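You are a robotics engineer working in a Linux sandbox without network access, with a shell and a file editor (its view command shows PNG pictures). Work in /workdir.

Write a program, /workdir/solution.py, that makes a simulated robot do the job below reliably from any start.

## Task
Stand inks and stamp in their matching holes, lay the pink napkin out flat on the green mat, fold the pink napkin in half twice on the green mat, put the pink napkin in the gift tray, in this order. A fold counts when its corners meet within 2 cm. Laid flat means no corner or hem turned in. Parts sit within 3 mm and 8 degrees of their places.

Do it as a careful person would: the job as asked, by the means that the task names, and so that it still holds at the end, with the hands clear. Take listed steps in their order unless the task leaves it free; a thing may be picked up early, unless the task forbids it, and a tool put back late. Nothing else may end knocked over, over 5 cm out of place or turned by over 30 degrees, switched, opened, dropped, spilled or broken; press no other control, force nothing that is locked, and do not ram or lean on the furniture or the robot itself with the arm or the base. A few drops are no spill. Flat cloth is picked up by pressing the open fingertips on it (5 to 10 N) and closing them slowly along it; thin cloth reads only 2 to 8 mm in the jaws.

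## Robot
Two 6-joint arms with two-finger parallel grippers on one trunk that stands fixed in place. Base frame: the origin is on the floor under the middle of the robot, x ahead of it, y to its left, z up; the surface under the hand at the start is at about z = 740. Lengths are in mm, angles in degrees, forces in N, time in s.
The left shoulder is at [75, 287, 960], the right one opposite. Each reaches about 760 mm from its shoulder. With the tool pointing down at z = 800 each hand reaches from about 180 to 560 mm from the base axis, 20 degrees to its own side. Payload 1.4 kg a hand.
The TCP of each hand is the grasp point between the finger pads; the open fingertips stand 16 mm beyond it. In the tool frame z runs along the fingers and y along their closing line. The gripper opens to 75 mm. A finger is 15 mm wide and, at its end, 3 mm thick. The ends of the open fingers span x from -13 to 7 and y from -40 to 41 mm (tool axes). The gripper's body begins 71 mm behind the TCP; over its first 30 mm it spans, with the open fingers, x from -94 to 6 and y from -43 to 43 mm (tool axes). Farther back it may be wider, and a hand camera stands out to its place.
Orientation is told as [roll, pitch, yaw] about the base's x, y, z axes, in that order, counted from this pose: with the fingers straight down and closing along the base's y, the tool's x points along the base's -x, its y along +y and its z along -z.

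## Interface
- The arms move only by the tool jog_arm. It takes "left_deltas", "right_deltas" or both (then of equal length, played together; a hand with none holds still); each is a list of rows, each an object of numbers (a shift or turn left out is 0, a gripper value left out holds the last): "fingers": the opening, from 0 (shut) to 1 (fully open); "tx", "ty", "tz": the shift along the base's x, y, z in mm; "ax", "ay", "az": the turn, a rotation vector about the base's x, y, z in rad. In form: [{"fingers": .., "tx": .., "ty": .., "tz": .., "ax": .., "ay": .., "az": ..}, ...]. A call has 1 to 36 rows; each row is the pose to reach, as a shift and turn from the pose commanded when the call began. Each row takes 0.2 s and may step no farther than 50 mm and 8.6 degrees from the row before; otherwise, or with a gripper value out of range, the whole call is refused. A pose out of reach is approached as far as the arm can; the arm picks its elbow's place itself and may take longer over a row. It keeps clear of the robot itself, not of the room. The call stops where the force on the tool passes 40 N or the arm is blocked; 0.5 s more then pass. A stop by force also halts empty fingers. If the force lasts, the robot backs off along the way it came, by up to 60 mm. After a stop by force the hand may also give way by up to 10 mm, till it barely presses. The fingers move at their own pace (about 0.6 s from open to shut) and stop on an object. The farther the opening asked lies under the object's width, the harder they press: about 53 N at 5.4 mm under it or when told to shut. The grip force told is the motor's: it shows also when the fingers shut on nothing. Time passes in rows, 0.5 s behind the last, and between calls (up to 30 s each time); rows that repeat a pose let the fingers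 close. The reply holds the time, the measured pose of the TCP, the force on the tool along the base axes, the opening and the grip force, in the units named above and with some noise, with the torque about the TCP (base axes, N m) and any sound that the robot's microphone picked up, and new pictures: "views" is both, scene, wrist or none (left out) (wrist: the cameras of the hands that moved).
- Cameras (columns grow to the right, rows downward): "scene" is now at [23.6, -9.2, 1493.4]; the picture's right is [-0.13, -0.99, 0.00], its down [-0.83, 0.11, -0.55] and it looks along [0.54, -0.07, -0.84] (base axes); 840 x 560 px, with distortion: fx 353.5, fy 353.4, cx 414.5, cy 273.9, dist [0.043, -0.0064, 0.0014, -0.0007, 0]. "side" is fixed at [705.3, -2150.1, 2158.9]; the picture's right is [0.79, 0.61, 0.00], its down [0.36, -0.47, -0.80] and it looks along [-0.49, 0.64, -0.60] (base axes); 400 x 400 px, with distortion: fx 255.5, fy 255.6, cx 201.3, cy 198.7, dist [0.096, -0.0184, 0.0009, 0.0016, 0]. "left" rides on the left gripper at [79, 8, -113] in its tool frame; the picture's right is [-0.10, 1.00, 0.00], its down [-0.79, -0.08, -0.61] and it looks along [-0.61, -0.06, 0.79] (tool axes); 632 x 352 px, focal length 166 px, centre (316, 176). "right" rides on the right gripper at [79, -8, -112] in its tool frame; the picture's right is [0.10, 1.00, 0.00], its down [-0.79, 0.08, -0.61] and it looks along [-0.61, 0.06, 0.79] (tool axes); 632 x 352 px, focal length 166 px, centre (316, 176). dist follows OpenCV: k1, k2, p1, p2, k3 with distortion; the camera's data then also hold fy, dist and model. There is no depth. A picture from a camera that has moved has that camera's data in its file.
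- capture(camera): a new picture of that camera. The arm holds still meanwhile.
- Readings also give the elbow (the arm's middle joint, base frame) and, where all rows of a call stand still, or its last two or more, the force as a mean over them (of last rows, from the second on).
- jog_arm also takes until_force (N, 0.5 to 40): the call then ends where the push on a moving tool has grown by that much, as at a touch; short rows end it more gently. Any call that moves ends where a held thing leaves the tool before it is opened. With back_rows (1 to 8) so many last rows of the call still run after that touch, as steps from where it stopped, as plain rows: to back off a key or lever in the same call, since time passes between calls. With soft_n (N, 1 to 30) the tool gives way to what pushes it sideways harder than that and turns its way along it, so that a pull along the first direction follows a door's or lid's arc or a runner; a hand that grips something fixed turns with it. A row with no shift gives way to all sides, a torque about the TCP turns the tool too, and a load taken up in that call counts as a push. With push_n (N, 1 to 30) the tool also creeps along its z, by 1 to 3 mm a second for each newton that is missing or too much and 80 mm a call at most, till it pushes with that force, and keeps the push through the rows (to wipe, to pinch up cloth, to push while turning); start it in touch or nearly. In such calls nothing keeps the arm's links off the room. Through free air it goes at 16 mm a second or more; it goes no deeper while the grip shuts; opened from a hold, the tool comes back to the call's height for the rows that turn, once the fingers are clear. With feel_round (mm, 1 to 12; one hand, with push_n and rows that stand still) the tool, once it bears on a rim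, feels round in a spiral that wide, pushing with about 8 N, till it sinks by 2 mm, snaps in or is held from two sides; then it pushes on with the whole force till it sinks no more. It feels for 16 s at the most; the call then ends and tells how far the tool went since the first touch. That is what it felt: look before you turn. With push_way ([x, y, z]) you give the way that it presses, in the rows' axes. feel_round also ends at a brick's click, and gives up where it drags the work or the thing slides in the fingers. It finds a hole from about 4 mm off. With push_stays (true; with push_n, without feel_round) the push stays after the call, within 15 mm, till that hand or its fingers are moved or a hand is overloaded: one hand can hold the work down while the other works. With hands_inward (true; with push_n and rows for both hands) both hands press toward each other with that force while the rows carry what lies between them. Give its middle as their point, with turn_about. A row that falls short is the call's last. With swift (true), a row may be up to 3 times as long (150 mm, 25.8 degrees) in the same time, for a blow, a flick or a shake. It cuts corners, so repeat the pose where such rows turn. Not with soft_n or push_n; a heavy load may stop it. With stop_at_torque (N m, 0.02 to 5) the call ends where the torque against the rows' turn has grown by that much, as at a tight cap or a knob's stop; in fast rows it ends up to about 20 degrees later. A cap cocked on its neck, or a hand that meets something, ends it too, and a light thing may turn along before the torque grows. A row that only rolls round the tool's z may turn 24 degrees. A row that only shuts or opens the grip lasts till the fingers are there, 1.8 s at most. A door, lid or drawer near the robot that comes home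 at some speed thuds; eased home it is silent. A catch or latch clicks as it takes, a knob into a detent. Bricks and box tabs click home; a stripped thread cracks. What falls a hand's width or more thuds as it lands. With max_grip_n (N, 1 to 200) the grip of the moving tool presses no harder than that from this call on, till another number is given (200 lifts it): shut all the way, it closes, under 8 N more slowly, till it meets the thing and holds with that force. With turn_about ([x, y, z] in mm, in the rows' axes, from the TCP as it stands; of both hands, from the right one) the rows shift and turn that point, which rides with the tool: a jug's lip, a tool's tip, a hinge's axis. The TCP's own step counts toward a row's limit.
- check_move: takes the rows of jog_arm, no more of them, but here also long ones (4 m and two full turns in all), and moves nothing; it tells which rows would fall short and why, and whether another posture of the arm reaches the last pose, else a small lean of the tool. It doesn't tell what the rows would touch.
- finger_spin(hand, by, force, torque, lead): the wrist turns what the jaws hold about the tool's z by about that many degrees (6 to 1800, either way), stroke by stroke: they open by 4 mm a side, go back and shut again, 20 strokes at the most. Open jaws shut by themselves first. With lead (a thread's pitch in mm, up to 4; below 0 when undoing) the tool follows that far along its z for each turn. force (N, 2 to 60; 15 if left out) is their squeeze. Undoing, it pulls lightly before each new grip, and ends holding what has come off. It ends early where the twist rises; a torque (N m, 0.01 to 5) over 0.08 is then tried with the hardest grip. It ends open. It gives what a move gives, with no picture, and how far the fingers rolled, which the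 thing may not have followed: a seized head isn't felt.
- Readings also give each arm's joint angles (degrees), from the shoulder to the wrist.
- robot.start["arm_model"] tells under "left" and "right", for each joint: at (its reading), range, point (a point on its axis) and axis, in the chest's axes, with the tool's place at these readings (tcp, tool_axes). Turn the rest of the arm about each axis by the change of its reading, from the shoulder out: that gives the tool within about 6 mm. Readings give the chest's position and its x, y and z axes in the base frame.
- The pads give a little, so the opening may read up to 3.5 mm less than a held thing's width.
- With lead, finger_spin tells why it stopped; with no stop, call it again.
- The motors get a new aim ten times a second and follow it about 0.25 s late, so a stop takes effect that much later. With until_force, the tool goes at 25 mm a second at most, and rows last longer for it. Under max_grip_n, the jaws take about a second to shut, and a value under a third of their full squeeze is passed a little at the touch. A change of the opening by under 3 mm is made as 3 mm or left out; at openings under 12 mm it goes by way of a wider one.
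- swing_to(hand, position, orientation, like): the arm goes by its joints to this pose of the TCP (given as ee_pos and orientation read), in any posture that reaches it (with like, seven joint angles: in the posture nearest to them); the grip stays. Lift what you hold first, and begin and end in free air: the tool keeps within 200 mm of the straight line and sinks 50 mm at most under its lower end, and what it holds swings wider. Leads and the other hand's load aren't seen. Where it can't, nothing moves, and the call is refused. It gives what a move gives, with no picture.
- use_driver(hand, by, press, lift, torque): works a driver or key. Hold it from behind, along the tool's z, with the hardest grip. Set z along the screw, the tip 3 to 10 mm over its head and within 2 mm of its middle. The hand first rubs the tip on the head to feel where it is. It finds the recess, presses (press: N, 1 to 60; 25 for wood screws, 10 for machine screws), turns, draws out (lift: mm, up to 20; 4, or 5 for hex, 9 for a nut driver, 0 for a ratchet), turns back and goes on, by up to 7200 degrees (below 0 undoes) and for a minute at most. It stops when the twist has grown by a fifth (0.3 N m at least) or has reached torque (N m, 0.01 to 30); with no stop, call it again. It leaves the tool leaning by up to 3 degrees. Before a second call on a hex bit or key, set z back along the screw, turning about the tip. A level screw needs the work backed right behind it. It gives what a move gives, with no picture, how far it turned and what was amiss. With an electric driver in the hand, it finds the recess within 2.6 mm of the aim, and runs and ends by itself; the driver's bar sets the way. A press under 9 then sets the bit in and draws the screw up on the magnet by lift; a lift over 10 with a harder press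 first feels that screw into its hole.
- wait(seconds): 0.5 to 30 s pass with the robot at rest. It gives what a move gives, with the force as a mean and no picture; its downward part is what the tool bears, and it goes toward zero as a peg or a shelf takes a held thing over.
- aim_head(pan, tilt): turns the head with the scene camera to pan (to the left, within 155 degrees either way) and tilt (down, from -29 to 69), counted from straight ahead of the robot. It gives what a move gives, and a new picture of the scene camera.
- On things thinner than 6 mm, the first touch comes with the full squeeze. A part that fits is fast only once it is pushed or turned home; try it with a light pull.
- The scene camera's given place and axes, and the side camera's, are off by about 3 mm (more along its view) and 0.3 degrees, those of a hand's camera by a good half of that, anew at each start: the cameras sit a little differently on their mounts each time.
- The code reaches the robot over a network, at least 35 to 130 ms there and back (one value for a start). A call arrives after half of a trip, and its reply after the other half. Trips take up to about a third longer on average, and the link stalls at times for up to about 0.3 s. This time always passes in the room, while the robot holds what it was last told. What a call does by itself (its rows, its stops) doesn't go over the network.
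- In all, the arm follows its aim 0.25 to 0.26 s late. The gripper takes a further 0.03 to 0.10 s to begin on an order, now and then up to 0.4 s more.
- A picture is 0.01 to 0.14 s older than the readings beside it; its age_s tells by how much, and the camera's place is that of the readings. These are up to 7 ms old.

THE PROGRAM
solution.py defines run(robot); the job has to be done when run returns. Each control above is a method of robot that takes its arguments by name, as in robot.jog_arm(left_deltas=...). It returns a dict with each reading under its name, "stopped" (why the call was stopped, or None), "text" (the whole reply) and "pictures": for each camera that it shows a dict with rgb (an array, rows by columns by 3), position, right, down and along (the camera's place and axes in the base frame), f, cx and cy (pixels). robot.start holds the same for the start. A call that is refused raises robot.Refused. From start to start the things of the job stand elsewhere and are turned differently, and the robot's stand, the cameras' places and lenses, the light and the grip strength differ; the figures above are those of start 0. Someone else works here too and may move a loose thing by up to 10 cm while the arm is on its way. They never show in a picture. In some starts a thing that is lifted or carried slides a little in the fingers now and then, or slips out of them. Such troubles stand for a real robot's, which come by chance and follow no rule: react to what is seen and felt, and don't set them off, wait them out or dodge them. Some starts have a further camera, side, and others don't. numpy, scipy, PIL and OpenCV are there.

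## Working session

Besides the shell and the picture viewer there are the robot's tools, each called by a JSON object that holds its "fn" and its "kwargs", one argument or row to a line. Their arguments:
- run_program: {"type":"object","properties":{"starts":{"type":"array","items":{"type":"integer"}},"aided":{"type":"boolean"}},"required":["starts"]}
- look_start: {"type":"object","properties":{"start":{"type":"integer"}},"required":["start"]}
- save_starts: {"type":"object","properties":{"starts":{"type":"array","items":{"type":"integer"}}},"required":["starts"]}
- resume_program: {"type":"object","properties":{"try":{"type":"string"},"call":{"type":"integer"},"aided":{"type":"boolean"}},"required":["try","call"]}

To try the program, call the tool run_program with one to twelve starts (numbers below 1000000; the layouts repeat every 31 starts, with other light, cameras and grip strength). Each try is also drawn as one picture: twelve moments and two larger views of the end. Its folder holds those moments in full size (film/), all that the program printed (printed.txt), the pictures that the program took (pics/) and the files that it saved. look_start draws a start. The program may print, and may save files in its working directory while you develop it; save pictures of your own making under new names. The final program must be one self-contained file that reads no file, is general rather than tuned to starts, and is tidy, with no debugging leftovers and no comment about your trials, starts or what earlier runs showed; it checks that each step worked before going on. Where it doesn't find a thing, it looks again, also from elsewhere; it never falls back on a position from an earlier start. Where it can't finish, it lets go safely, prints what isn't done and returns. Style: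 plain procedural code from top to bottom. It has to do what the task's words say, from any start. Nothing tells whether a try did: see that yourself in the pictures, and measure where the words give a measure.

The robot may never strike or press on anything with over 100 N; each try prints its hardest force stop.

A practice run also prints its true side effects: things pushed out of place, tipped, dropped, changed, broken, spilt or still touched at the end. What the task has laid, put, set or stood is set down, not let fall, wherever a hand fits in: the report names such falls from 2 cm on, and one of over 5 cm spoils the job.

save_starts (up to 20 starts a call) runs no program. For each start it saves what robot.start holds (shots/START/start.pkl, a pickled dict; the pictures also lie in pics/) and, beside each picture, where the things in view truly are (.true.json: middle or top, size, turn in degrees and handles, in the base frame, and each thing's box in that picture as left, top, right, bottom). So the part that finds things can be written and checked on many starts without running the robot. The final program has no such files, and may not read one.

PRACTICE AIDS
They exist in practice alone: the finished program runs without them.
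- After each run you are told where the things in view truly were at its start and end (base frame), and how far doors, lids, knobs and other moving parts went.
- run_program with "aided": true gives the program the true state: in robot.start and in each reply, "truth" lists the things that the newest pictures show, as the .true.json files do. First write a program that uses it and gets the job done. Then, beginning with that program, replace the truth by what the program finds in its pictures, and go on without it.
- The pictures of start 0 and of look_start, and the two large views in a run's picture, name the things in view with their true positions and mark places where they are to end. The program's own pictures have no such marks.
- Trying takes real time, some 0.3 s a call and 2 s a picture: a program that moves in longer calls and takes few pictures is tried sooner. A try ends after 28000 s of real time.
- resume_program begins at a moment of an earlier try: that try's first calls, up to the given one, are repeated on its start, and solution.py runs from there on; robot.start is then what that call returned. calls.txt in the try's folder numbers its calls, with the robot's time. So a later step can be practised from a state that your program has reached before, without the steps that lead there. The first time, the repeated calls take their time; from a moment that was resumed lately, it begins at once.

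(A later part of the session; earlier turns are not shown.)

```bash
cd /workdir; cat dev/p3_parts.py
```

```text
# ---------------------------------------------------------------- keeping clear of things

WALL_FROM_MAT = 545.0
TRUNK_X = 165.0
TRUNK_Z = 842.0
CAMERA = np.array([79.0, 0.0, -112.0])
# Balls that make up an arm with its joints at zero, as (x, y, z, radius), for each link from the shoulder out.
ARM_BALLS = ([], [(73, 0, 1139, 58)], [(95, 0, 1277, 83), (220, 0, 1292, 42)],
             [(322, 0, 1280, 54), (327, 0, 1212, 37), (385, 0, 1208, 38)], [(309, 0, 1179, 30)],
             [(370, 0, 1120, 12), (286, 28, 1115, 14), (286, -28, 1115, 14), (200, 0, 1162, 22), (281, 0, 1070, 12)])


def hand_points(opening):
    """Points on the fingers, the gripper's body and the camera, in the tool's axes."""
    points = [(7 - share * (20 + 0.8 * (TIP - z)), way * (opening / 2 + outer * thick), z)
              for z, thick in ((16, 3), (6, 7), (-4, 11), (-14, 15), (-26, 21), (-40, 30), (-55, 38))
              for share in (0, 0.33, 0.67, 1) for way in (-1, 1) for outer in (0, 1)]
    return np.vstack([points, grid([-94, -70, -45, -20, 6], [-43, -20, 0, 20, 43], [-71]),
                      grid([62, 85, 108], [-26, 0, 26], [-95, -140])])


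def off_tray(S, points):
    """How far points are from the tray, seen from above."""
    return np.linalg.norm(np.maximum(np.abs(to_frame(S['tray'], points)) - TRAY_HALF, 0), axis=-1)


def within_floor(S, points):
    """How far points are inside the walls round the tray's free floor, seen from above."""
    return (FLOOR_HALF - np.abs(to_frame(S['tray'], points) - FLOOR_MIDDLE)).min(-1)


def room(S, side, pose, points, spared=None):
    """How far these points of the hand, and the arm, keep from the table, wall, trunk, tray and standing things."""
    p, R = pose
    body, points = points[:, 2] < -60, points @ R.T + p
    pan, shoulder, elbow, wrist = joints_for(S, side, p, R)[:4]
    link = rot([0, 0, pan]) @ rot([0, shoulder + elbow + wrist, 0])
    motors = p + R @ [-44, 0, -166] + np.array([[105, 0, 0], [0, 0, 74], [0, 0, -50]]) @ link.T
    gaps = [points[body, 2].min() - MAT_Z,
            S['mat'][1] + WALL_FROM_MAT - max(points[:, 1].max(), motors[:, 1].max() + 45),
            np.maximum(points[:, 0] - TRUNK_X, points[:, 2] - TRUNK_Z).min(),
            (np.linalg.norm(points[:, :2] - arm_base(side), axis=1) - np.interp(points[:, 2], (920, 960), (62, 90))).min(),
            np.max([off_tray(S, points), within_floor(S, points), points[:, 2] - RIM_Z + 6], 0).min()]
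    posts = [(*foot[:2], 13, foot[2] + 40) for colour, foot in S['feet'].items() if colour != spared]
    posts += [(*foot[:2], 11.5, foot[2] + 58) for colour, foot in S['feet'].items() if colour != spared]
    for x, y, radius, top in posts + S['heap']:
        gaps.append(np.maximum(np.hypot(points[:, 0] - x, points[:, 1] - y) - radius, points[:, 2] - top).min())
    return min(gaps)


def apart(S, poses):
    """How far the arms keep from each other with the hands in these poses."""
    balls = {}
    for side, pose in poses.items():
        R, t, balls[side] = np.eye(3), np.array([0.0, 300.0 * SIDES[side], 0.0]), []
        for point, axis, angle, link in zip(JOINT_POINTS, JOINT_AXES, joints_for(S, side, *pose), ARM_BALLS):
            turn = rot(axis * angle)
            t, R = R @ (point - turn @ point) + t, R @ turn
            balls[side] += [(*(R @ ball[:3] + t), ball[3]) for ball in link]
    left, right = np.array(balls['left'])[:, None], np.array(balls['right'])
    return (np.linalg.norm((left - right)[..., :3], axis=2) - (left + right)[..., 3]).min()


def strain(S, side, pose, points):
    """The cost of a pose that is near the joints' limits or near other things."""
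    spare = margin(S, side, *pose)
    if spare < 2:
        return np.inf
    gap = room(S, side, pose, points)
    return 0.6 * max(10 - spare, 0) + max(9 - gap, 0) + 20 * max(2 - gap, 0)


def best_grasp(S, side, colour, foot, leans, grips, picking):
    """The cheapest (cost, yaw, lean, grip) for holding a part that stands at foot.  For picking it has to be in sight."""
    bearing = heading(foot[:2] - arm_base(side))
    best = (np.inf, None, None, None)
    for height, size in grips:
        points = hand_points(size + (20 if picking else 8))
        for turn, lean in grid(np.arange(-90, 91, 10), leans):
            cost = abs(turn) / 12 + abs(lean - 12) / 5 + (height - 28) / 2 + 4 * S['setbacks'][colour] * S['dice'].random()
            cost += 4 * max(-SIDES[side] * bearing - 62, 0)
            if cost < best[0]:
                R = tool(bearing + turn, lean)
                low, high = tips_at(foot + UP * height, R), tips_at(foot + UP * (height + 70), R)
                spare = min(margin(S, side, *low), margin(S, side, *high))
                if spare > 3:
                    gap = min(room(S, side, low, points, colour), room(S, side, high, points, colour))
                    cost += 0.6 * max(14 - spare, 0) + 0.8 * max(10 - gap, 0) + 5 * max(3 - gap, 0)
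                    for p in (low[0], high[0])[:2 * picking]:
                        sight = np.linspace(CAMERA, R.T @ (foot - p), 20)[:-2]
                        cost += 1.5 * np.clip(8 - room(S, side, (p, R), sight, colour), 0, 12)
                    best = min(best, (cost, bearing + turn, lean, (height, size)), key=lambda entry: entry[0])
    return best


def round_the_base(side, start, goal):
    """Poses from start to goal on a way that keeps off the arm's own base."""
    way = []
    for share in np.linspace(0, 1, 2 + int(np.linalg.norm(goal[0] - start[0]) / 80))[1:]:
        p, R = between(start, goal, share)
        outward = p[:2] - arm_base(side)
        least = min(300, np.linalg.norm(start[0][:2] - arm_base(side)) + 500 * share,
                    np.linalg.norm(goal[0][:2] - arm_base(side)) + 500 * (1 - share))
        way.append((at(arm_base(side) + unit(outward) * max(np.linalg.norm(outward), least), p[2]), R))
    return way


def travel(S, side, goal, clear=870.0, **options):
    """Takes an empty hand up, across and down to a pose, its fingertips at least this high on the way."""
    start = S['aim'][side]
    first, last = [(at(p, max(p[2], clear - TIP * R[2, 2])), R) for p, R in (start, goal)]
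    way = [first] if start[0][2] < first[0][2] - 5 else []
    if first[0][2] > last[0][2] + 120:
        first = at(0.3 * start[0] + 0.7 * goal[0], last[0][2] + 70), between(start, goal, 0.7)[1]
        way.append(first)
    return move(S, {side: way + round_the_base(side, first, last) + [goal]}, step=42, **options)


def withdraw(S, sides=tuple(SIDES)):
    """Lifts the hands straight up and parks them.  Where that way is barred, they first step ahead or outward."""
    for step in ((0, 0, 0), (38, 0, 16), (8, 38, 16), (30, 24, 16)):
        paths = {}
        for side in sides:
            p, R = S['aim'][side]
            if np.linalg.norm(p - parked(side)[0]) > 25:
                p = p + np.multiply(step, [1, SIDES[side], 1])
                paths[side] = [(p, R)] * any(step) + [(at(p, max(p[2], 880)), R), parked(side)]
        if not paths or move(S, paths, step=44, hold=1):
            break
    for side in S['astray'] & set(sides):
        start_afresh(S, side)


# ---------------------------------------------------------------- standing the inks and the stamp in their holes

def hole_place(S, colour):
    return from_frame(S['tray'], HOLES[colour], FLOOR_Z)


def look_for_tray(S):
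    """Finds the tray, turning the head if need be, and gives the picture."""
    withdraw(S)
    for pan in (None, 20, -20, 0):
        if pan is not None:
            S['robot'].aim_head(pan=pan, tilt=56)
        pic = head_picture(S)
        tray = find_tray(pic, S['mat'][:2] + [-200, 40], S['mat'][:2] + [250, 500])
        if tray is not None:
            S['tray'] = tray
            S['feet'] = {colour: hole_place(S, colour) for colour in S['placed']}
            return pic
    raise Trouble('the gift tray is not in view')


def sightings(S, pic, colour, least):
    """The places beside the tray where a picture shows this part standing, the likeliest first."""
    return [foot for score, foot in standing_parts(pic, colour, S['mat'][:2] + [-260, -620], S['mat'][:2] + [330, 300])
            if score > least and off_tray(S, foot) > 10
            and sum(np.linalg.norm(foot - wrong) < 15 for wrong in S['not found at'][colour]) < 3]


def note_parts(S, pic):
    """Notes where the picture shows those parts standing whose places are not known."""
    for colour in PARTS:
        if colour not in S['feet'] and (found := sightings(S, pic, colour, 0.15)):
            S['feet'][colour] = found[0]


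def seated(S, pic, colour):
    """How well a picture fits the part standing in its hole."""
    near = hole_place(S, colour) + grid(np.arange(-6, 7), np.arange(-6, 7), [0])
    return part_scores(pic, likeness(pic, colour), PARTS[colour], near, np.tile(UP, (len(near), 1))).max()


def survey(S):
    """Looks for the tray, the parts and the napkin's heap with the head camera, and gives the picture."""
    before = S.get('tray')
    pic = look_for_tray(S)
    keep(S, pic, 'survey')  #DEV
    if before is None or np.linalg.norm(S['tray'][:2] - before[:2]) > 35:
        S['tray home'] = S['tray']
    S['placed'] = [colour for colour in PARTS if seated(S, pic, colour) > (0.22 if colour in S['placed'] else 0.4)
                   or colour in S['placed'] and not sightings(S, pic, colour, 0.4)]
    S['feet'] = {colour: hole_place(S, colour) for colour in S['placed']}
    note_parts(S, pic)
    cells = from_frame(S['mat'], grid(np.arange(-220, 380, 30), np.arange(-560, 300, 30)), TABLE_Z + 15)
    pink = sample(cv2.blur(likeness(pic, 'pink'), (7, 7)), project(pic, cells)) > 0.6
    S['heap'] = [(x, y, 22, 795) for x, y, _ in cells[pink]]
    return pic


def search(S):
    """Looks over the table with the hands' cameras till a part that is not in its hole shows."""
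    for side, ahead, aside in (('right', -60, -330), ('right', 60, -300), ('right', 0, -80), ('left', 0, 120), ('left', 0, 330)):
        spot = at(np.maximum(S['mat'][:2] + [ahead, aside], [350, -520]), 900)
        found = reaching(S, side, spot, None, 0)
        if found and travel(S, side, tips_at(spot, tool(*found)), hold=2):
            note_parts(S, hand_picture(S, side))
        withdraw(S)
        if len(S['feet']) > len(S['placed']):
            return


def sight_part(S, side, colour, foot, reach, least):
    """Where the hand's camera sees the part standing, near a place, or None."""
    pic = hand_picture(S, side)
    keep(S, pic, colour)  #DEV
    found = standing_parts(pic, colour, foot - reach, foot + reach, foot[2])
    say('sight', colour, [(round(float(a), 2), b - foot) for a, b in found[:2]])  #DEV
    if not found or found[0][0] < least:
        return None
    return fit_part(pic, PARTS[colour], found[0][1], UP, np.eye(6)[:2])[0]


def take_part(S, side, colour, yaw, lean, hold):
    """Grips a standing part.  Gives its foot and axis in the tool's axes, or None if it is not in the hand."""
    foot, R, (height, size) = S['feet'][colour], tool(yaw, lean), hold
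    if not travel(S, side, tips_at(foot + UP * 85, R), hold=1, fingers={side: size + 20}):
        return None
    seen = sight_part(S, side, colour, foot, 40, 0.24)
    if seen is None or np.linalg.norm(seen - foot) > 20:
        S['not found at'][colour].append(foot)
        return None
    move(S, {side: tips_at(seen + UP * 66, R)}, step=20, hold=1)
    settle(S, [side], 3, 2)
    if not move(S, {side: tips_at(seen + UP * height, R)}, step=15, hold=1):
        return None
    settle(S, [side], 2, 3)
    seen = sight_part(S, side, colour, seen, 9, 0.13)
    if seen is None:
        return None
    move(S, {side: tips_at(seen + UP * height, R)}, hold=1)
    settle(S, [side], 1.5, 3)
    grip(S, {side: [size + 10, size + 3, 0, 0, 0]}, rows=5)
    say('gripped', width(S, side), miss(S, side))  #DEV
    if not size - 7 < width(S, side) < size + 7:
        grip(S, {side: size + 20})
        return None
    pic = hand_picture(S, side)
    keep(S, pic, 'held')  #DEV
    exact = place_by_mat(pic, S['mat'], False) if off_rim(S['mat'], seen) < 0 else None
    p, R = hand(S, side)
    if exact:
        back = camera_axes(pic) @ camera_axes(exact).T
        p, R = exact['position'] + back.T @ (p - pic['position']), back.T @ R
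    seen = at(p + TIP * R[:, 2], MAT_Z if exact else foot[2])
    seen = fit_part(exact or pic, PARTS[colour], seen, UP, np.eye(6)[:2])[0]
    say('held', exact is not None, 'err', truth_error(S, colour, seen), R.T @ (seen - p - TIP * R[:, 2]))  #DEV
    return {'foot': R.T @ (seen - p), 'axis': R.T @ UP, 'width': width(S, side), 'lean': lean, 'from': (seen, yaw)}


def holding(held, foot, yaw):
    """The hand's pose that has the held part upright with its foot at a point."""
    R = tool(yaw, held['lean'])
    R = rot(np.cross(R @ held['axis'], UP)) @ R
    return foot - R @ held['foot'], R


def still_held(S, side, held):
    return width(S, side) > held['width'] - 8


def carry_part(S, side, colour, held, foot, yaw):
    """Carries the held part to a point, as low as the things on the way allow.  False if it did not get there."""
    start, goal = S['aim'][side], holding(held, foot, yaw)
    ring = np.c_[circle((0, 0), PARTS[colour]['radius'], 8), np.zeros(8)]
    points = np.vstack([hand_points(held['width']), held['foot'] + ring @ start[1]])
    low = (start[0] + start[1] @ held['foot'])[2]
    for z in (758, 785, 820):
        way = [(start[0] + UP * (max(z, foot[2], low) - low), start[1])]
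        way += round_the_base(side, way[0], (goal[0] + UP * max(z - foot[2], 0), goal[1]))
        poses = [between(a, b, share) for a, b in zip(way, way[1:]) for share in np.linspace(0.1, 1, 10)]
        if all(room(S, side, pose, points, colour) > 12 for pose in poses[:-1]):
            break
    say('carry at', z)  #DEV
    return (move(S, {side: way[0]}, step=18) and move(S, {side: way[1:] + [goal]}, step=28, hold=1)
            and still_held(S, side, held))


def let_go(S, side, opening):
    """Opens the fingers a little and lifts them off what they held."""
    grip(S, {side: opening}, rows=4)
    p, R = hand(S, side)
    S['aim'][side] = p, R
    move(S, {side: (p + UP * 50, R)}, step=14)


def set_down(S, side, colour, held, foot, yaw):
    """Stands the held part at a point or, if the way there is barred, where it was taken from."""
    for foot, yaw in ((foot, yaw), held['from'], held['from']):
        if not still_held(S, side, held) or carry_part(S, side, colour, held, foot + UP * 12, yaw):
            break
    if still_held(S, side, held):
        p, R = S['aim'][side]
        move(S, {side: (p - UP * ((p + R @ held['foot'] - foot)[2] + 5), R)}, step=6, hold=2)
        say('set down', miss(S, side))  #DEV
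    let_go(S, side, held['width'] + 22)


def elbow_room(S, colour, spots):
    """How far spots on the table are from the tray, the napkin and the other parts."""
    others = [foot[:2] for name, foot in S['feet'].items() if name != colour] + [post[:2] for post in S['heap']]
    return np.min([off_tray(S, spots)] + [np.linalg.norm(spots[:, :2] - other, axis=1) for other in others], 0)


def hand_over(S, colour, lean, hold):
    """Stands the part on a free spot of the mat where the left hand can take it with this lean, or else nearer to there."""
    foot = S['feet'][colour]
    spots = from_frame(S['mat'], grid(np.arange(-150, 100, 25), np.arange(-175, 176, 25)), MAT_Z)
    far = np.max([np.linalg.norm(spots[:, :2] - arm_base(side), axis=1) for side in SIDES], 0)
    costs = np.maximum(far, 420) + 4 * np.maximum(90 - elbow_room(S, None, spots), 0) + np.maximum(310 - spots[:, 0], 0)
    options = []
    for spot in spots[np.argsort(costs)[:6]]:
        options.append((best_grasp(S, 'left', colour, spot, [lean], [hold], True)[0] + 0.5 * len(options), spot))
    spot = min(options, key=lambda option: option[0])[1]
    options = [(*best_grasp(S, side, colour, foot, np.arange(-36, 62, 6), PARTS[colour]['grips'], True), side) for side in SIDES]
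    cost, yaw, lean, hold, side = min(options, key=lambda option: option[0])
    say('hand over', side, colour, spot, cost, yaw, lean, hold)  #DEV
    held = cost < np.inf and take_part(S, side, colour, yaw, lean, hold)
    if not held:
        return False
    spots = spot + grid(np.arange(-150, 51, 25), np.arange(-350, 1, 25), [0])
    spots = spots[(elbow_room(S, colour, spots) > 50) & (np.abs(off_rim(S['mat'], spots)) > 20) & (spots[:, 0] > TRUNK_X + 75)]
    for spot in sorted(spots, key=lambda other: np.linalg.norm(other - spot)):
        cost, yaw = best_grasp(S, side, colour, spot, [lean], [hold], False)[:2]
        if cost < 30:
            set_down(S, side, colour, held, at(spot, MAT_Z if off_rim(S['mat'], spot) < 0 else TABLE_Z), yaw)
            return True
    set_down(S, side, colour, held, *held['from'])
    return False


def astride(colour, foot, axis, way, lean):
    """The pose for gripping a lying part, facing its top (way 1) or its foot (-1)."""
    R = tool(heading(way * axis), lean)
    return tips_at(foot + PARTS[colour]['lying grip'][0] * axis + 5 * R[:, 2], R)


def stand_up(S, colour, foot, axis):
    """Grips a part that lies on its side and turns it upright; where no hand can, one turns it round on the table."""
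    size, options = PARTS[colour]['lying grip'][1], []
    points, clear = hand_points(size + 22), dict(S, feet={name: spot for name, spot in S['feet'].items() if name != colour})
    for side, (way, lean, tilt) in itertools.product(SIDES, ((1, -40, 90), (-1, 42, -90), *grid([-1, 1], [-15, 5, 25], [0]))):
        p, R = astride(colour, foot, axis, way, lean)
        cost = max(strain(clear, side, (p + UP * z, R), points) for z in (0, 60)) + 40 * (tilt == 0)
        middle = at(foot + 28 * axis, TABLE_Z + 1)
        for spot, turn in itertools.product(middle + grid([0, -40, 40], [0, -40, 40], [0]), range(-90, 91, 30)):
            yaw = heading(spot[:2] - arm_base(side)) + turn
            about = rot([0, 0, np.radians(yaw)]) @ rot([0, -np.radians(tilt), 0]) @ rot([0, 0, -np.radians(heading(way * axis))])
            end = spot + (tilt == 0) * (PARTS[colour]['radius'] * UP - 28 * about @ axis)
            if cost < np.inf and elbow_room(clear, colour, spot[None])[0] > 35 and spot[0] > TRUNK_X + 60 and (tilt or abs(turn) == 90):
                goal = end + about @ (p - foot), about @ R
                extra = max(strain(clear, side, (goal[0] + UP * z, goal[1]), points) for z in (0, 60))
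                options.append((cost + extra + np.linalg.norm(spot - middle) / 10 + 5 * S['dice'].random(), side, way, lean, end, about))
    cost, side, way, lean, end, about = min(options, key=lambda option: option[0], default=[np.inf] * 6)
    say('stand up', colour, foot, round(heading(axis)), cost, side, way, lean, end)  #DEV
    p, R = astride(colour, foot, axis, way, lean) if cost < 200 else (None, None)
    if p is None or not travel(S, side, (p + UP * 60, R), hold=2, fingers={side: size + 22}):
        return
    pic = hand_picture(S, side)
    keep(S, pic, 'lying')  #DEV
    seen = lying_part(pic, colour, foot + 28 * axis, 1.0)
    if seen is None or seen[1] @ axis < 0.9:
        return
    p, R = astride(colour, *seen, way, lean)
    move(S, {side: (p + UP * 30, R)}, step=20, hold=1)
    settle(S, [side], 2, 3)
    move(S, {side: (p, R)}, step=10, hold=1)
    settle(S, [side], 2, 2)
    grip(S, {side: [size + 12, size + 4, 0, 0, 0]}, rows=5)
    say('gripped lying', width(S, side), miss(S, side))  #DEV
    if abs(width(S, side) - size) < 7:
        p, R = hand(S, side)
        about = about @ rot([0, 0, np.radians(heading(axis) - heading(seen[1]))])
        start, goal = (p + UP * 60, R), (end + about @ (p - seen[0]), about @ R)
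        angles = np.linspace(joints_for(S, side, *start), joints_for(S, side, goal[0] + UP * 60, goal[1]), 6)
        if move(S, {side: [true_pose(side, S['model'][side], q) for q in angles]}, step=20, turn=5, hold=1) and move(S, {side: (goal[0] + UP * 12, goal[1])}, step=12, hold=1):
            settle(S, [side], 2, 2)
        p, R = S['aim'][side]
        move(S, {side: (at(p, goal[0][2] - 4), R)}, step=6, hold=2)
    let_go(S, side, size + 24)


def sight_hole(S, colour):
    """The hole's mouth as the left hand's camera sees it, or None."""
    pic = hand_picture(S, 'left')
    keep(S, pic, 'hole')  #DEV
    seen = place_by_tray(pic, S['tray'], S['placed'])
    if seen is None:
        return None
    mouth = from_frame(S['tray'], HOLES[colour], STRIP_Z)
    return pic['position'] + camera_axes(pic) @ camera_axes(seen).T @ (mouth - seen['position'])


def insert_part(S, colour, held, yaw):
    """Dips the tilted part's near edge into the hole, draws it against the wall, rights it and pushes it home."""
    radius = PARTS[colour]['radius']
    ahead, left = at(toward(yaw), 0), at(toward(yaw + 90), 0)

    def tilted(mouth, off, z, tilt):
        p, R = holding(held, mouth, yaw)
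        edge, turn = mouth - radius * ahead, rot(-np.radians(tilt) * left)
        return edge + turn @ (p - edge) + off * ahead + z * UP, turn @ R

    def foot():
        p, R = hand(S, 'left')
        return p + R @ held['foot']

    for pull in (1.5, 2.5, 3.5):
        mouth = sight_hole(S, colour)
        if mouth is None:
            return False
        move(S, {'left': tilted(mouth, 5, 8, 12)}, step=10, turn=4, hold=1)
        settle(S, ['left'], 2, 2)
        mouth = sight_hole(S, colour)
        if mouth is None:
            return False
        move(S, {'left': tilted(mouth, 5, 4, 12)}, hold=1)
        settle(S, ['left'], 1.5, 3)
        fr = np.r_[mouth[:2], np.radians(yaw)]  #DEV
        say('above', to_frame(fr, foot()), (foot() - mouth)[2].round(1), 'true', truth_hole(colour))  #DEV
        move(S, {'left': tilted(mouth, 3, -2, 12)}, step=4, hold=1)
        for count, (z, tilt) in enumerate(((-4, 12), (-8, 12), (-11, 10), (-14, 8), (-17, 5), (-20, 3))):
            if foot()[2] > mouth[2] - 12:
                move(S, {'left': tilted(mouth, -3 - pull * min(count, 4), z, tilt)}, step=4, turn=0.8, hold=1)
                say((z, tilt), to_frame(fr, foot()), (foot() - mouth)[2].round(1), S['reply']['left_force'])  #DEV
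        for row in ((-3, -21, 3), (-1, -27, 0)):
            move(S, {'left': tilted(mouth, *row)}, step=4, turn=0.8, hold=1)
            say(row, to_frame(fr, foot()), (foot() - mouth)[2].round(1), S['reply']['left_force'])  #DEV
        if foot()[2] < mouth[2] - 13 and still_held(S, 'left', held):
            let_go(S, 'left', held['width'] + 10)
            pic = hand_picture(S, 'left')
            keep(S, pic, 'in' + colour); say('seated', colour, seated(S, pic, colour), truth_hole(colour))  #DEV
            return seated(S, pic, colour) > 0.05
        move(S, {'left': holding(held, mouth + UP * 15, yaw)}, step=8, hold=1)
    return False


def stand_part(S, colour):
    """Takes a part one step on: over to the left hand, or into its hole.  False after a setback."""
    hole, foot = hole_place(S, colour), S['feet'][colour]
    cost, yaw, lean, hold = best_grasp(S, 'left', colour, hole, np.arange(-6, 58, 4), PARTS[colour]['grips'], False)
    say('==', colour, hole, cost, yaw, lean, hold, foot)  #DEV
    if cost == np.inf:
        return False
    cost, pick_yaw = best_grasp(S, 'left', colour, foot, [lean], [hold], True)[:2]
    if cost > 30 + 4 * S['setbacks'][colour] or off_rim(S['mat'], foot) > -20:
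        return hand_over(S, colour, lean, hold)
    held = take_part(S, 'left', colour, pick_yaw, lean, hold)
    if held is None:
        return False
    if carry_part(S, 'left', colour, held, at(hole, STRIP_Z + 20), yaw) and insert_part(S, colour, held, yaw):
        S['placed'].append(colour)
        return True
    if width(S, 'left') < held['width'] + 5:
        set_down(S, 'left', colour, held, *held['from'])
    return False


def stand_parts(S):
    """Stands each part in its hole, the hole farthest from the left arm first."""
    S.update({'placed': [], 'setbacks': dict.fromkeys(PARTS, 0), 'not found at': {colour: [] for colour in PARTS}})
    for _ in range(45):
        pic = survey(S)
        if len(S['placed']) == len(PARTS):
            S['heap'] = []
            return
        if len(S['feet']) == len(S['placed']):
            search(S)
        todo = [colour for colour in S['feet'] if colour not in S['placed'] and S['setbacks'][colour] < 8]
        if not todo:
            break
        colour = max(todo, key=lambda name: np.linalg.norm(hole_place(S, name)[:2] - arm_base('left')) - 200 * (S['setbacks'][name] // 3))
        if fallen := S['setbacks'][colour] % 4 < 3 and lying_part(pic, colour, S['feet'][colour], 1.12):
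            stand_up(S, colour, *fallen)
        if fallen or not stand_part(S, colour):
            S['setbacks'][colour] += 1
            say('SETBACK', colour)  #DEV
    raise Trouble('not in their holes: ' + ', '.join(colour for colour in PARTS if colour not in S['placed']))
```

```bash
cd /workdir; cat dev/harness.py dev/explib.py dev/build.py dev/exp53.py dev/bv.sh dev/log.sh; cat dev/exp57.py dev/exp58.py
```

```text
# ---- development harness
import pickle, base64, zlib, time
np.set_printoptions(precision=1, suppress=True, linewidth=200)
DEV = {'calls': 0, 'truth': {}, 'n': 0, 'T0': time.time()}
class Wrap:
    def __init__(self, robot):
        self.r = robot; self.start = robot.start; self.Refused = robot.Refused; self.note(robot.start)
    def note(self, rep):
        for t in rep.get('truth', []) or []:
            DEV['truth'][t['name'] + ('_top' if 'top' in t else '')] = t
        if 't' in rep: DEV['t'] = rep['t']
    def __getattr__(self, name):
        def call(**k):
            if time.time() - DEV['T0'] > DEV.get('limit', 3300): DEV['limit'] = 1e9; raise TimeoutError('dev limit')
            DEV['calls'] += 1
            rep = getattr(self.r, name)(**k); self.note(rep)
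            odd = [l for l in rep['text'].split('\n') if not l.startswith(('t:', 'left_', 'right_', 'chest', 'head pan', 'left joints allow', 'right joints allow', 'taken', 'hardest', 'stops so far', 'stopped'))]
            if odd: print('NOTE', DEV['calls'], odd)
            return rep
        return call
def nap():
    t = DEV['truth'].get('pink napkin'); return np.array(t['own_corners']) if t else np.zeros((4, 3))
def say(*a):
    print('[%d %.0fs r%.0f]' % (DEV['calls'], DEV.get('t', 0), time.time() - DEV['T0']), *a)
def naplog(tag):
    t = DEV['truth'].get('pink napkin')
    if t: say(tag, 'open', t['lies_open'], 'top', t['top_z'], np.array(t['own_corners']).astype(int).tolist(), {k: v for k, v in t.items() if k not in ('name', 'centre', 'corners', 'top_z', 'own_corners', 'lies_open', 'box')} or '')
def keep(S, pic, tag=''):
    DEV['n'] += 1
    pickle.dump((pic, dict(DEV['truth']), {s: hand(S, s) for s in SIDES}, {s: width(S, s) for s in SIDES}, S.get('mat')), open('p%03d_%s_%s.pkl' % (DEV['calls'], pic.get('side', 'head'), tag), 'wb'))
    return pic
def checkpoint(S, tag):
    d = {k: v for k, v in S.items() if k not in ('robot', 'reply')}
    pickle.dump((d, DEV['calls'], DEV['truth']), open('ck_%s.pkl' % tag, 'wb')); say('checkpoint', tag)
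def restore(robot):
    d, DEV['calls'], DEV['truth'] = pickle.loads(zlib.decompress(base64.b64decode(RESUME)))
    robot = Wrap(robot)
    S = dict({'astray': set(), 'let go at': []}, **d, robot=robot, reply=robot.start)
    if 't' not in robot.start:
        S['reply'] = robot.wait(seconds=0.5)
    return S
RESUME = None
def leads(S): return {s: np.degrees(S['command'][s] - joints_read(S, s)).round(1).tolist() for s in SIDES}
NAMES = dict(blue='blue ink bottle', red='red ink bottle', yellow='yellow ink bottle', green='green ink bottle', brown='snowflake stamp')
def truth_error(S, colour, foot):
    T = DEV['truth']
    if NAMES[colour] not in T: return None
    return foot[:2] - T[NAMES[colour]]['centre'][:2] - S['mat'][:2] + T['green mat_top']['top'][:2], T[NAMES[colour]]['tilt']
def truth_hole(colour):
    T = DEV['truth']
    if NAMES[colour] not in T: return None
    t, b = T['gift tray'], T[NAMES[colour]]
    return b['centre'][:2] - from_frame(np.r_[t['centre'][:2], np.radians(t['yaw'])], HOLES[colour], 0)[:2], b['foot_top_z'][0], b['tilt']
def corners(S): return nap()[:,:2]+S['mat'][:2]-DEV['truth'].get('green mat_top',{'top':S['mat']})['top'][:2]

import traceback
def flat_errors(S):
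    C=nap()[:,:2];return np.array([np.linalg.norm(C[k]-C[k-1]) for k in range(4)]+[np.linalg.norm(C[0]-C[2]),np.linalg.norm(C[1]-C[3])]).astype(int)
def gaps():
    C=nap();return np.array([np.linalg.norm(C[a]-C[b]) for a,b in ((0,1),(2,3),(1,2),(3,0),(0,2),(1,3))]).astype(int)
def shown(S,tag):
    S['tag']=tag;line=look_at_napkin(S);C=four_corners(line)
    say('RESULT',tag,gaps(),np.linalg.norm(C-np.roll(C,1,0),axis=1).astype(int),np.array(cv2.minAreaRect(np.float32(line))[1]).astype(int),int(area(line)**.5),S.get('F'));return line
def judged(S,line):
    C=four_corners(line);fr=S.get('last',np.zeros(3))
    say('JUDGE',S['tag'],gaps(),'rect',np.array(sorted(cv2.minAreaRect(np.float32(line))[1])).astype(int),'area',int(area(line)**.5),'sides',np.linalg.norm(C-np.roll(C,1,0),axis=1).astype(int),to_frame(fr,corners(S)).T.round().astype(int).tolist(),(nap()[:,2]-742).astype(int))
corners_true = corners
_stand_parts=stand_parts
def stand_parts(S):
    try: _stand_parts(S)
    except Trouble as t: say('PARTS FAILED',t); S['heap']=[]; withdraw(S)
def ask(S,paths):
    rows={}
    for side,poses in paths.items():
        p0,R0=forward(side,S['command'][side]);rows[side+'_deltas']=[]
        for pose in poses:
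            p,R=forward(side,joints_for(S,side,*pose))
            rows[side+'_deltas'].append(dict(zip(('tx','ty','tz','ax','ay','az'),map(float,np.r_[p-p0,rotvec(R@R0.T)]))))
    DEV['calls']+=1
    return S['robot'].r.check_move(**rows)['text']
def revive(robot,call):
    S=restore(robot);DEV['calls']=call
    for side in SIDES: start_afresh(S,side)
    look_for_tray(S);return S
def state(S,tag):
    S['tag']=tag;line=look_at_napkin(S)
    say('STATE',tag,'area %.3f rough %.1f'%(area(line)/312**2,roughness(line)),'depth',depth_in(line,corners(S)).round(),'z',(nap()[:,2]-742).round());return line
def closeup(S,side,xy,yaw=None):
    travel(S,side,aloft(S,side,xy,MAT_Z+25,yaw),hold=1,fingers={side:60});keep(S,hand_picture(S,side),'close')
def closeups(S,line):
    try:
        C=corners(S);c=line.mean(0);spots=[C.mean(0)] if np.ptp(C,axis=0).max()<120 else [C[C[:,1].argmin()],C[C[:,1].argmax()]]
        for xy in spots:
            side='right' if len(spots)==1 or xy[1]<c[1] else 'left'
            for lean in (0,28)[:3-len(spots)]:
                p=at(xy+8*unit(c-xy),MAT_Z+32);f=reaching(S,side,p,heading(c-xy),lean,5)
                if f and room(S,side,tips_at(p,tool(*f)),hand_points(75))>5:
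                    travel(S,side,tips_at(p,tool(*f)),hold=2,fingers={side:75});keep(S,hand_picture(S,side),'close')
            withdraw(S,[side])
    except TimeoutError: raise
    except Exception: print(traceback.format_exc())
import sys,base64,zlib,pickle,glob
# build.py exp.py [checkpoint.pkl]
s=''.join(open(f).read() for f in sorted(glob.glob('/workdir/dev/p[0-9]_*.py')))
if sys.argv[1]=='final':
    s=''.join(l for l in s.splitlines(True) if '#DEV' not in l)
else:
    s+=open('/workdir/dev/harness.py').read()+open('/workdir/dev/explib.py').read()
    if len(sys.argv)>2:
        b=open(sys.argv[2],'rb').read()
        s+='RESUME = %r\n'%base64.b64encode(zlib.compress(b)).decode()
        print('resume at call',pickle.loads(b)[1])
    if sys.argv[1]!='dev': s+=open('/workdir/dev/'+sys.argv[1]).read()
compile(s,'solution.py','exec')
open('/workdir/solution.py','w').write(s)
_set_down=set_down
def set_down(S,side,colour,held,foot,yaw):
    if 'drop' not in DEV:
        DEV['rng']=np.random.default_rng(int(abs(S['robot'].start['left_ee_pos'][0])*10));DEV['drop']=int(DEV['rng'].integers(0,9))
    DEV['drop']-=1
    if DEV['drop']!=-1: return _set_down(S,side,colour,held,foot,yaw)
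    carry_part(S,side,colour,held,foot+UP*16,yaw);p,R=S['aim'][side];T=rot(np.radians(38)*at(toward(DEV['rng'].uniform(0,360)),0))
    if min(margin(S,side,p,T@R),room(S,side,(p,T@R),hand_points(60),colour))<3: T=T.T
    if min(margin(S,side,p,T@R),room(S,side,(p,T@R),hand_points(60),colour))>3: move(S,{side:(p,T@R)},hold=1)
    say('DROPPED',colour);let_go(S,side,70)
_pack=pack_napkin
def pack_napkin(S,undone):
    _pack(S,undone);say('FINISHED',undone)
    while time.time()-DEV['T0']<2400:
        take_out(S);_pack(S,undone);say('FINISHED',undone)
# bv.sh exp ck variant
python3 /workdir/dev/build.py $1 $2 && echo "VARIANT=$3" >> /workdir/solution.py
# log.sh N : printed lines of the newest run (or run N)
d=$(ls -d /workdir/runs/${1:-}*_start* | tail -1); echo $d; grep -v '^ *$' $d/printed.txt | sed 's/array//g; s/, dtype=float32//g; s/  */ /g' | cut -c1-${2:-200}
def zs(S,tag):
    C=corners(S);say(tag,'z',(nap()[:,2]-742).round(1).tolist(),C.round().astype(int).tolist(),flat_errors(S))
def peek(S,side,k):
    C=corners(S);yaw=heading(C[k]-arm_base(side))
    travel(S,side,aloft(S,side,C[k]+30*toward(yaw),MAT_Z+30,yaw),clear=800,hold=1,fingers={side:75});keep(S,hand_picture(S,side),'close')
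def trace(S,side,o,u,path,yaw,step=4,force=0):
    cost,lean=stance(S,side,o,yaw,10)
    P=lambda a,z:pressing(S,side,tips_at(at(o+a*u,MAT_Z+z),tool(yaw,lean)),force if z<=0 else 0)
    come_down(S,{side:(o+path[0][0]*u,yaw,lean)},0,22)
    move(S,{side:P(*path[0])},step=6,hold=2)
    if path[0][1]>0: settle(S,[side],1,3)
    for a,z in path[1:]:
        move(S,{side:P(a,z)},step=step,hold=1);p,R=hand(S,side);t=p+TIP*R[:,2]
        say('   ',a,z,'tip',round((t[:2]-o)@u,1),round(t[2]-MAT_Z,1),'ear',round((corners(S)[1]-o)@u,1),nap()[1,2]-742)
    p,R=hand(S,side);move(S,{side:[(p+UP*3,R),(p+UP*35,R)]},step=14,hold=2)
def run(robot):
    S=revive(robot,411)
    try:
        zs(S,'start');C=corners(S);u=unit(C[3]-C[1]);o=C[1].copy();yaw=wrap(heading(u)+90,180)
        if VARIANT==1: trace(S,'left',o,u,[(20,0),(35,0),(55,0)],yaw,force=3)
        if VARIANT==2: trace(S,'left',o,u,[(-28,4),(-10,4),(0,4),(8,6),(14,12)],yaw)
        if VARIANT==3: trace(S,'left',o,u,[(-8,3),(-2,6),(6,7),(14,6),(22,2)],yaw)
        zs(S,'after');peek(S,'left',1)
    except Exception: print(traceback.format_exc())
def zs(S,tag):
    C=corners(S);say(tag,'z',(nap()[:,2]-742).round(1).tolist(),C.round().astype(int).tolist(),flat_errors(S))
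def drag(S,spots,shifts,step=8,force=4):
    bites={}
    for side,xy in spots.items():
        yaw=-SIDES[side]*25;bites[side]=(xy,yaw,max(stance(S,side,xy+d,yaw,24)[1] for d in [0]+list(shifts)))
    come_down(S,bites,24);press(S,bites,force)
    for d in shifts:
        move(S,{side:pressing(S,side,pose,force) for side,pose in over({s:(b[0]+d,*b[1:]) for s,b in bites.items()},0).items()},step=step,hold=1);zs(S,'  dragged %s'%d)
    lift_off(S)
def run(robot):
    S=revive(robot,411)
    try:
        zs(S,'start');C=corners(S);say(S['mat'])
        if VARIANT==1:
            drag(S,{'left':C[1]+[-25,-30],'right':C[2]+[-35,38]},[np.array([105,0])]);C=corners(S)
            drag(S,{'left':C[0]+[35,-38],'right':C[3]+[35,38]},[np.array([-d,0]) for d in (20,40,60,90)])
        if VARIANT==2:
            drag(S,{'left':C[1]+[-25,-30],'right':C[2]+[-35,38]},[np.array([60,0])]);C=corners(S)
            drag(S,{'left':C[0]+[35,-38],'right':C[3]+[35,38]},[np.array([-d,-d]) for d in (25,50)],step=30)
        zs(S,'after')
    except Exception: print(traceback.format_exc())
```

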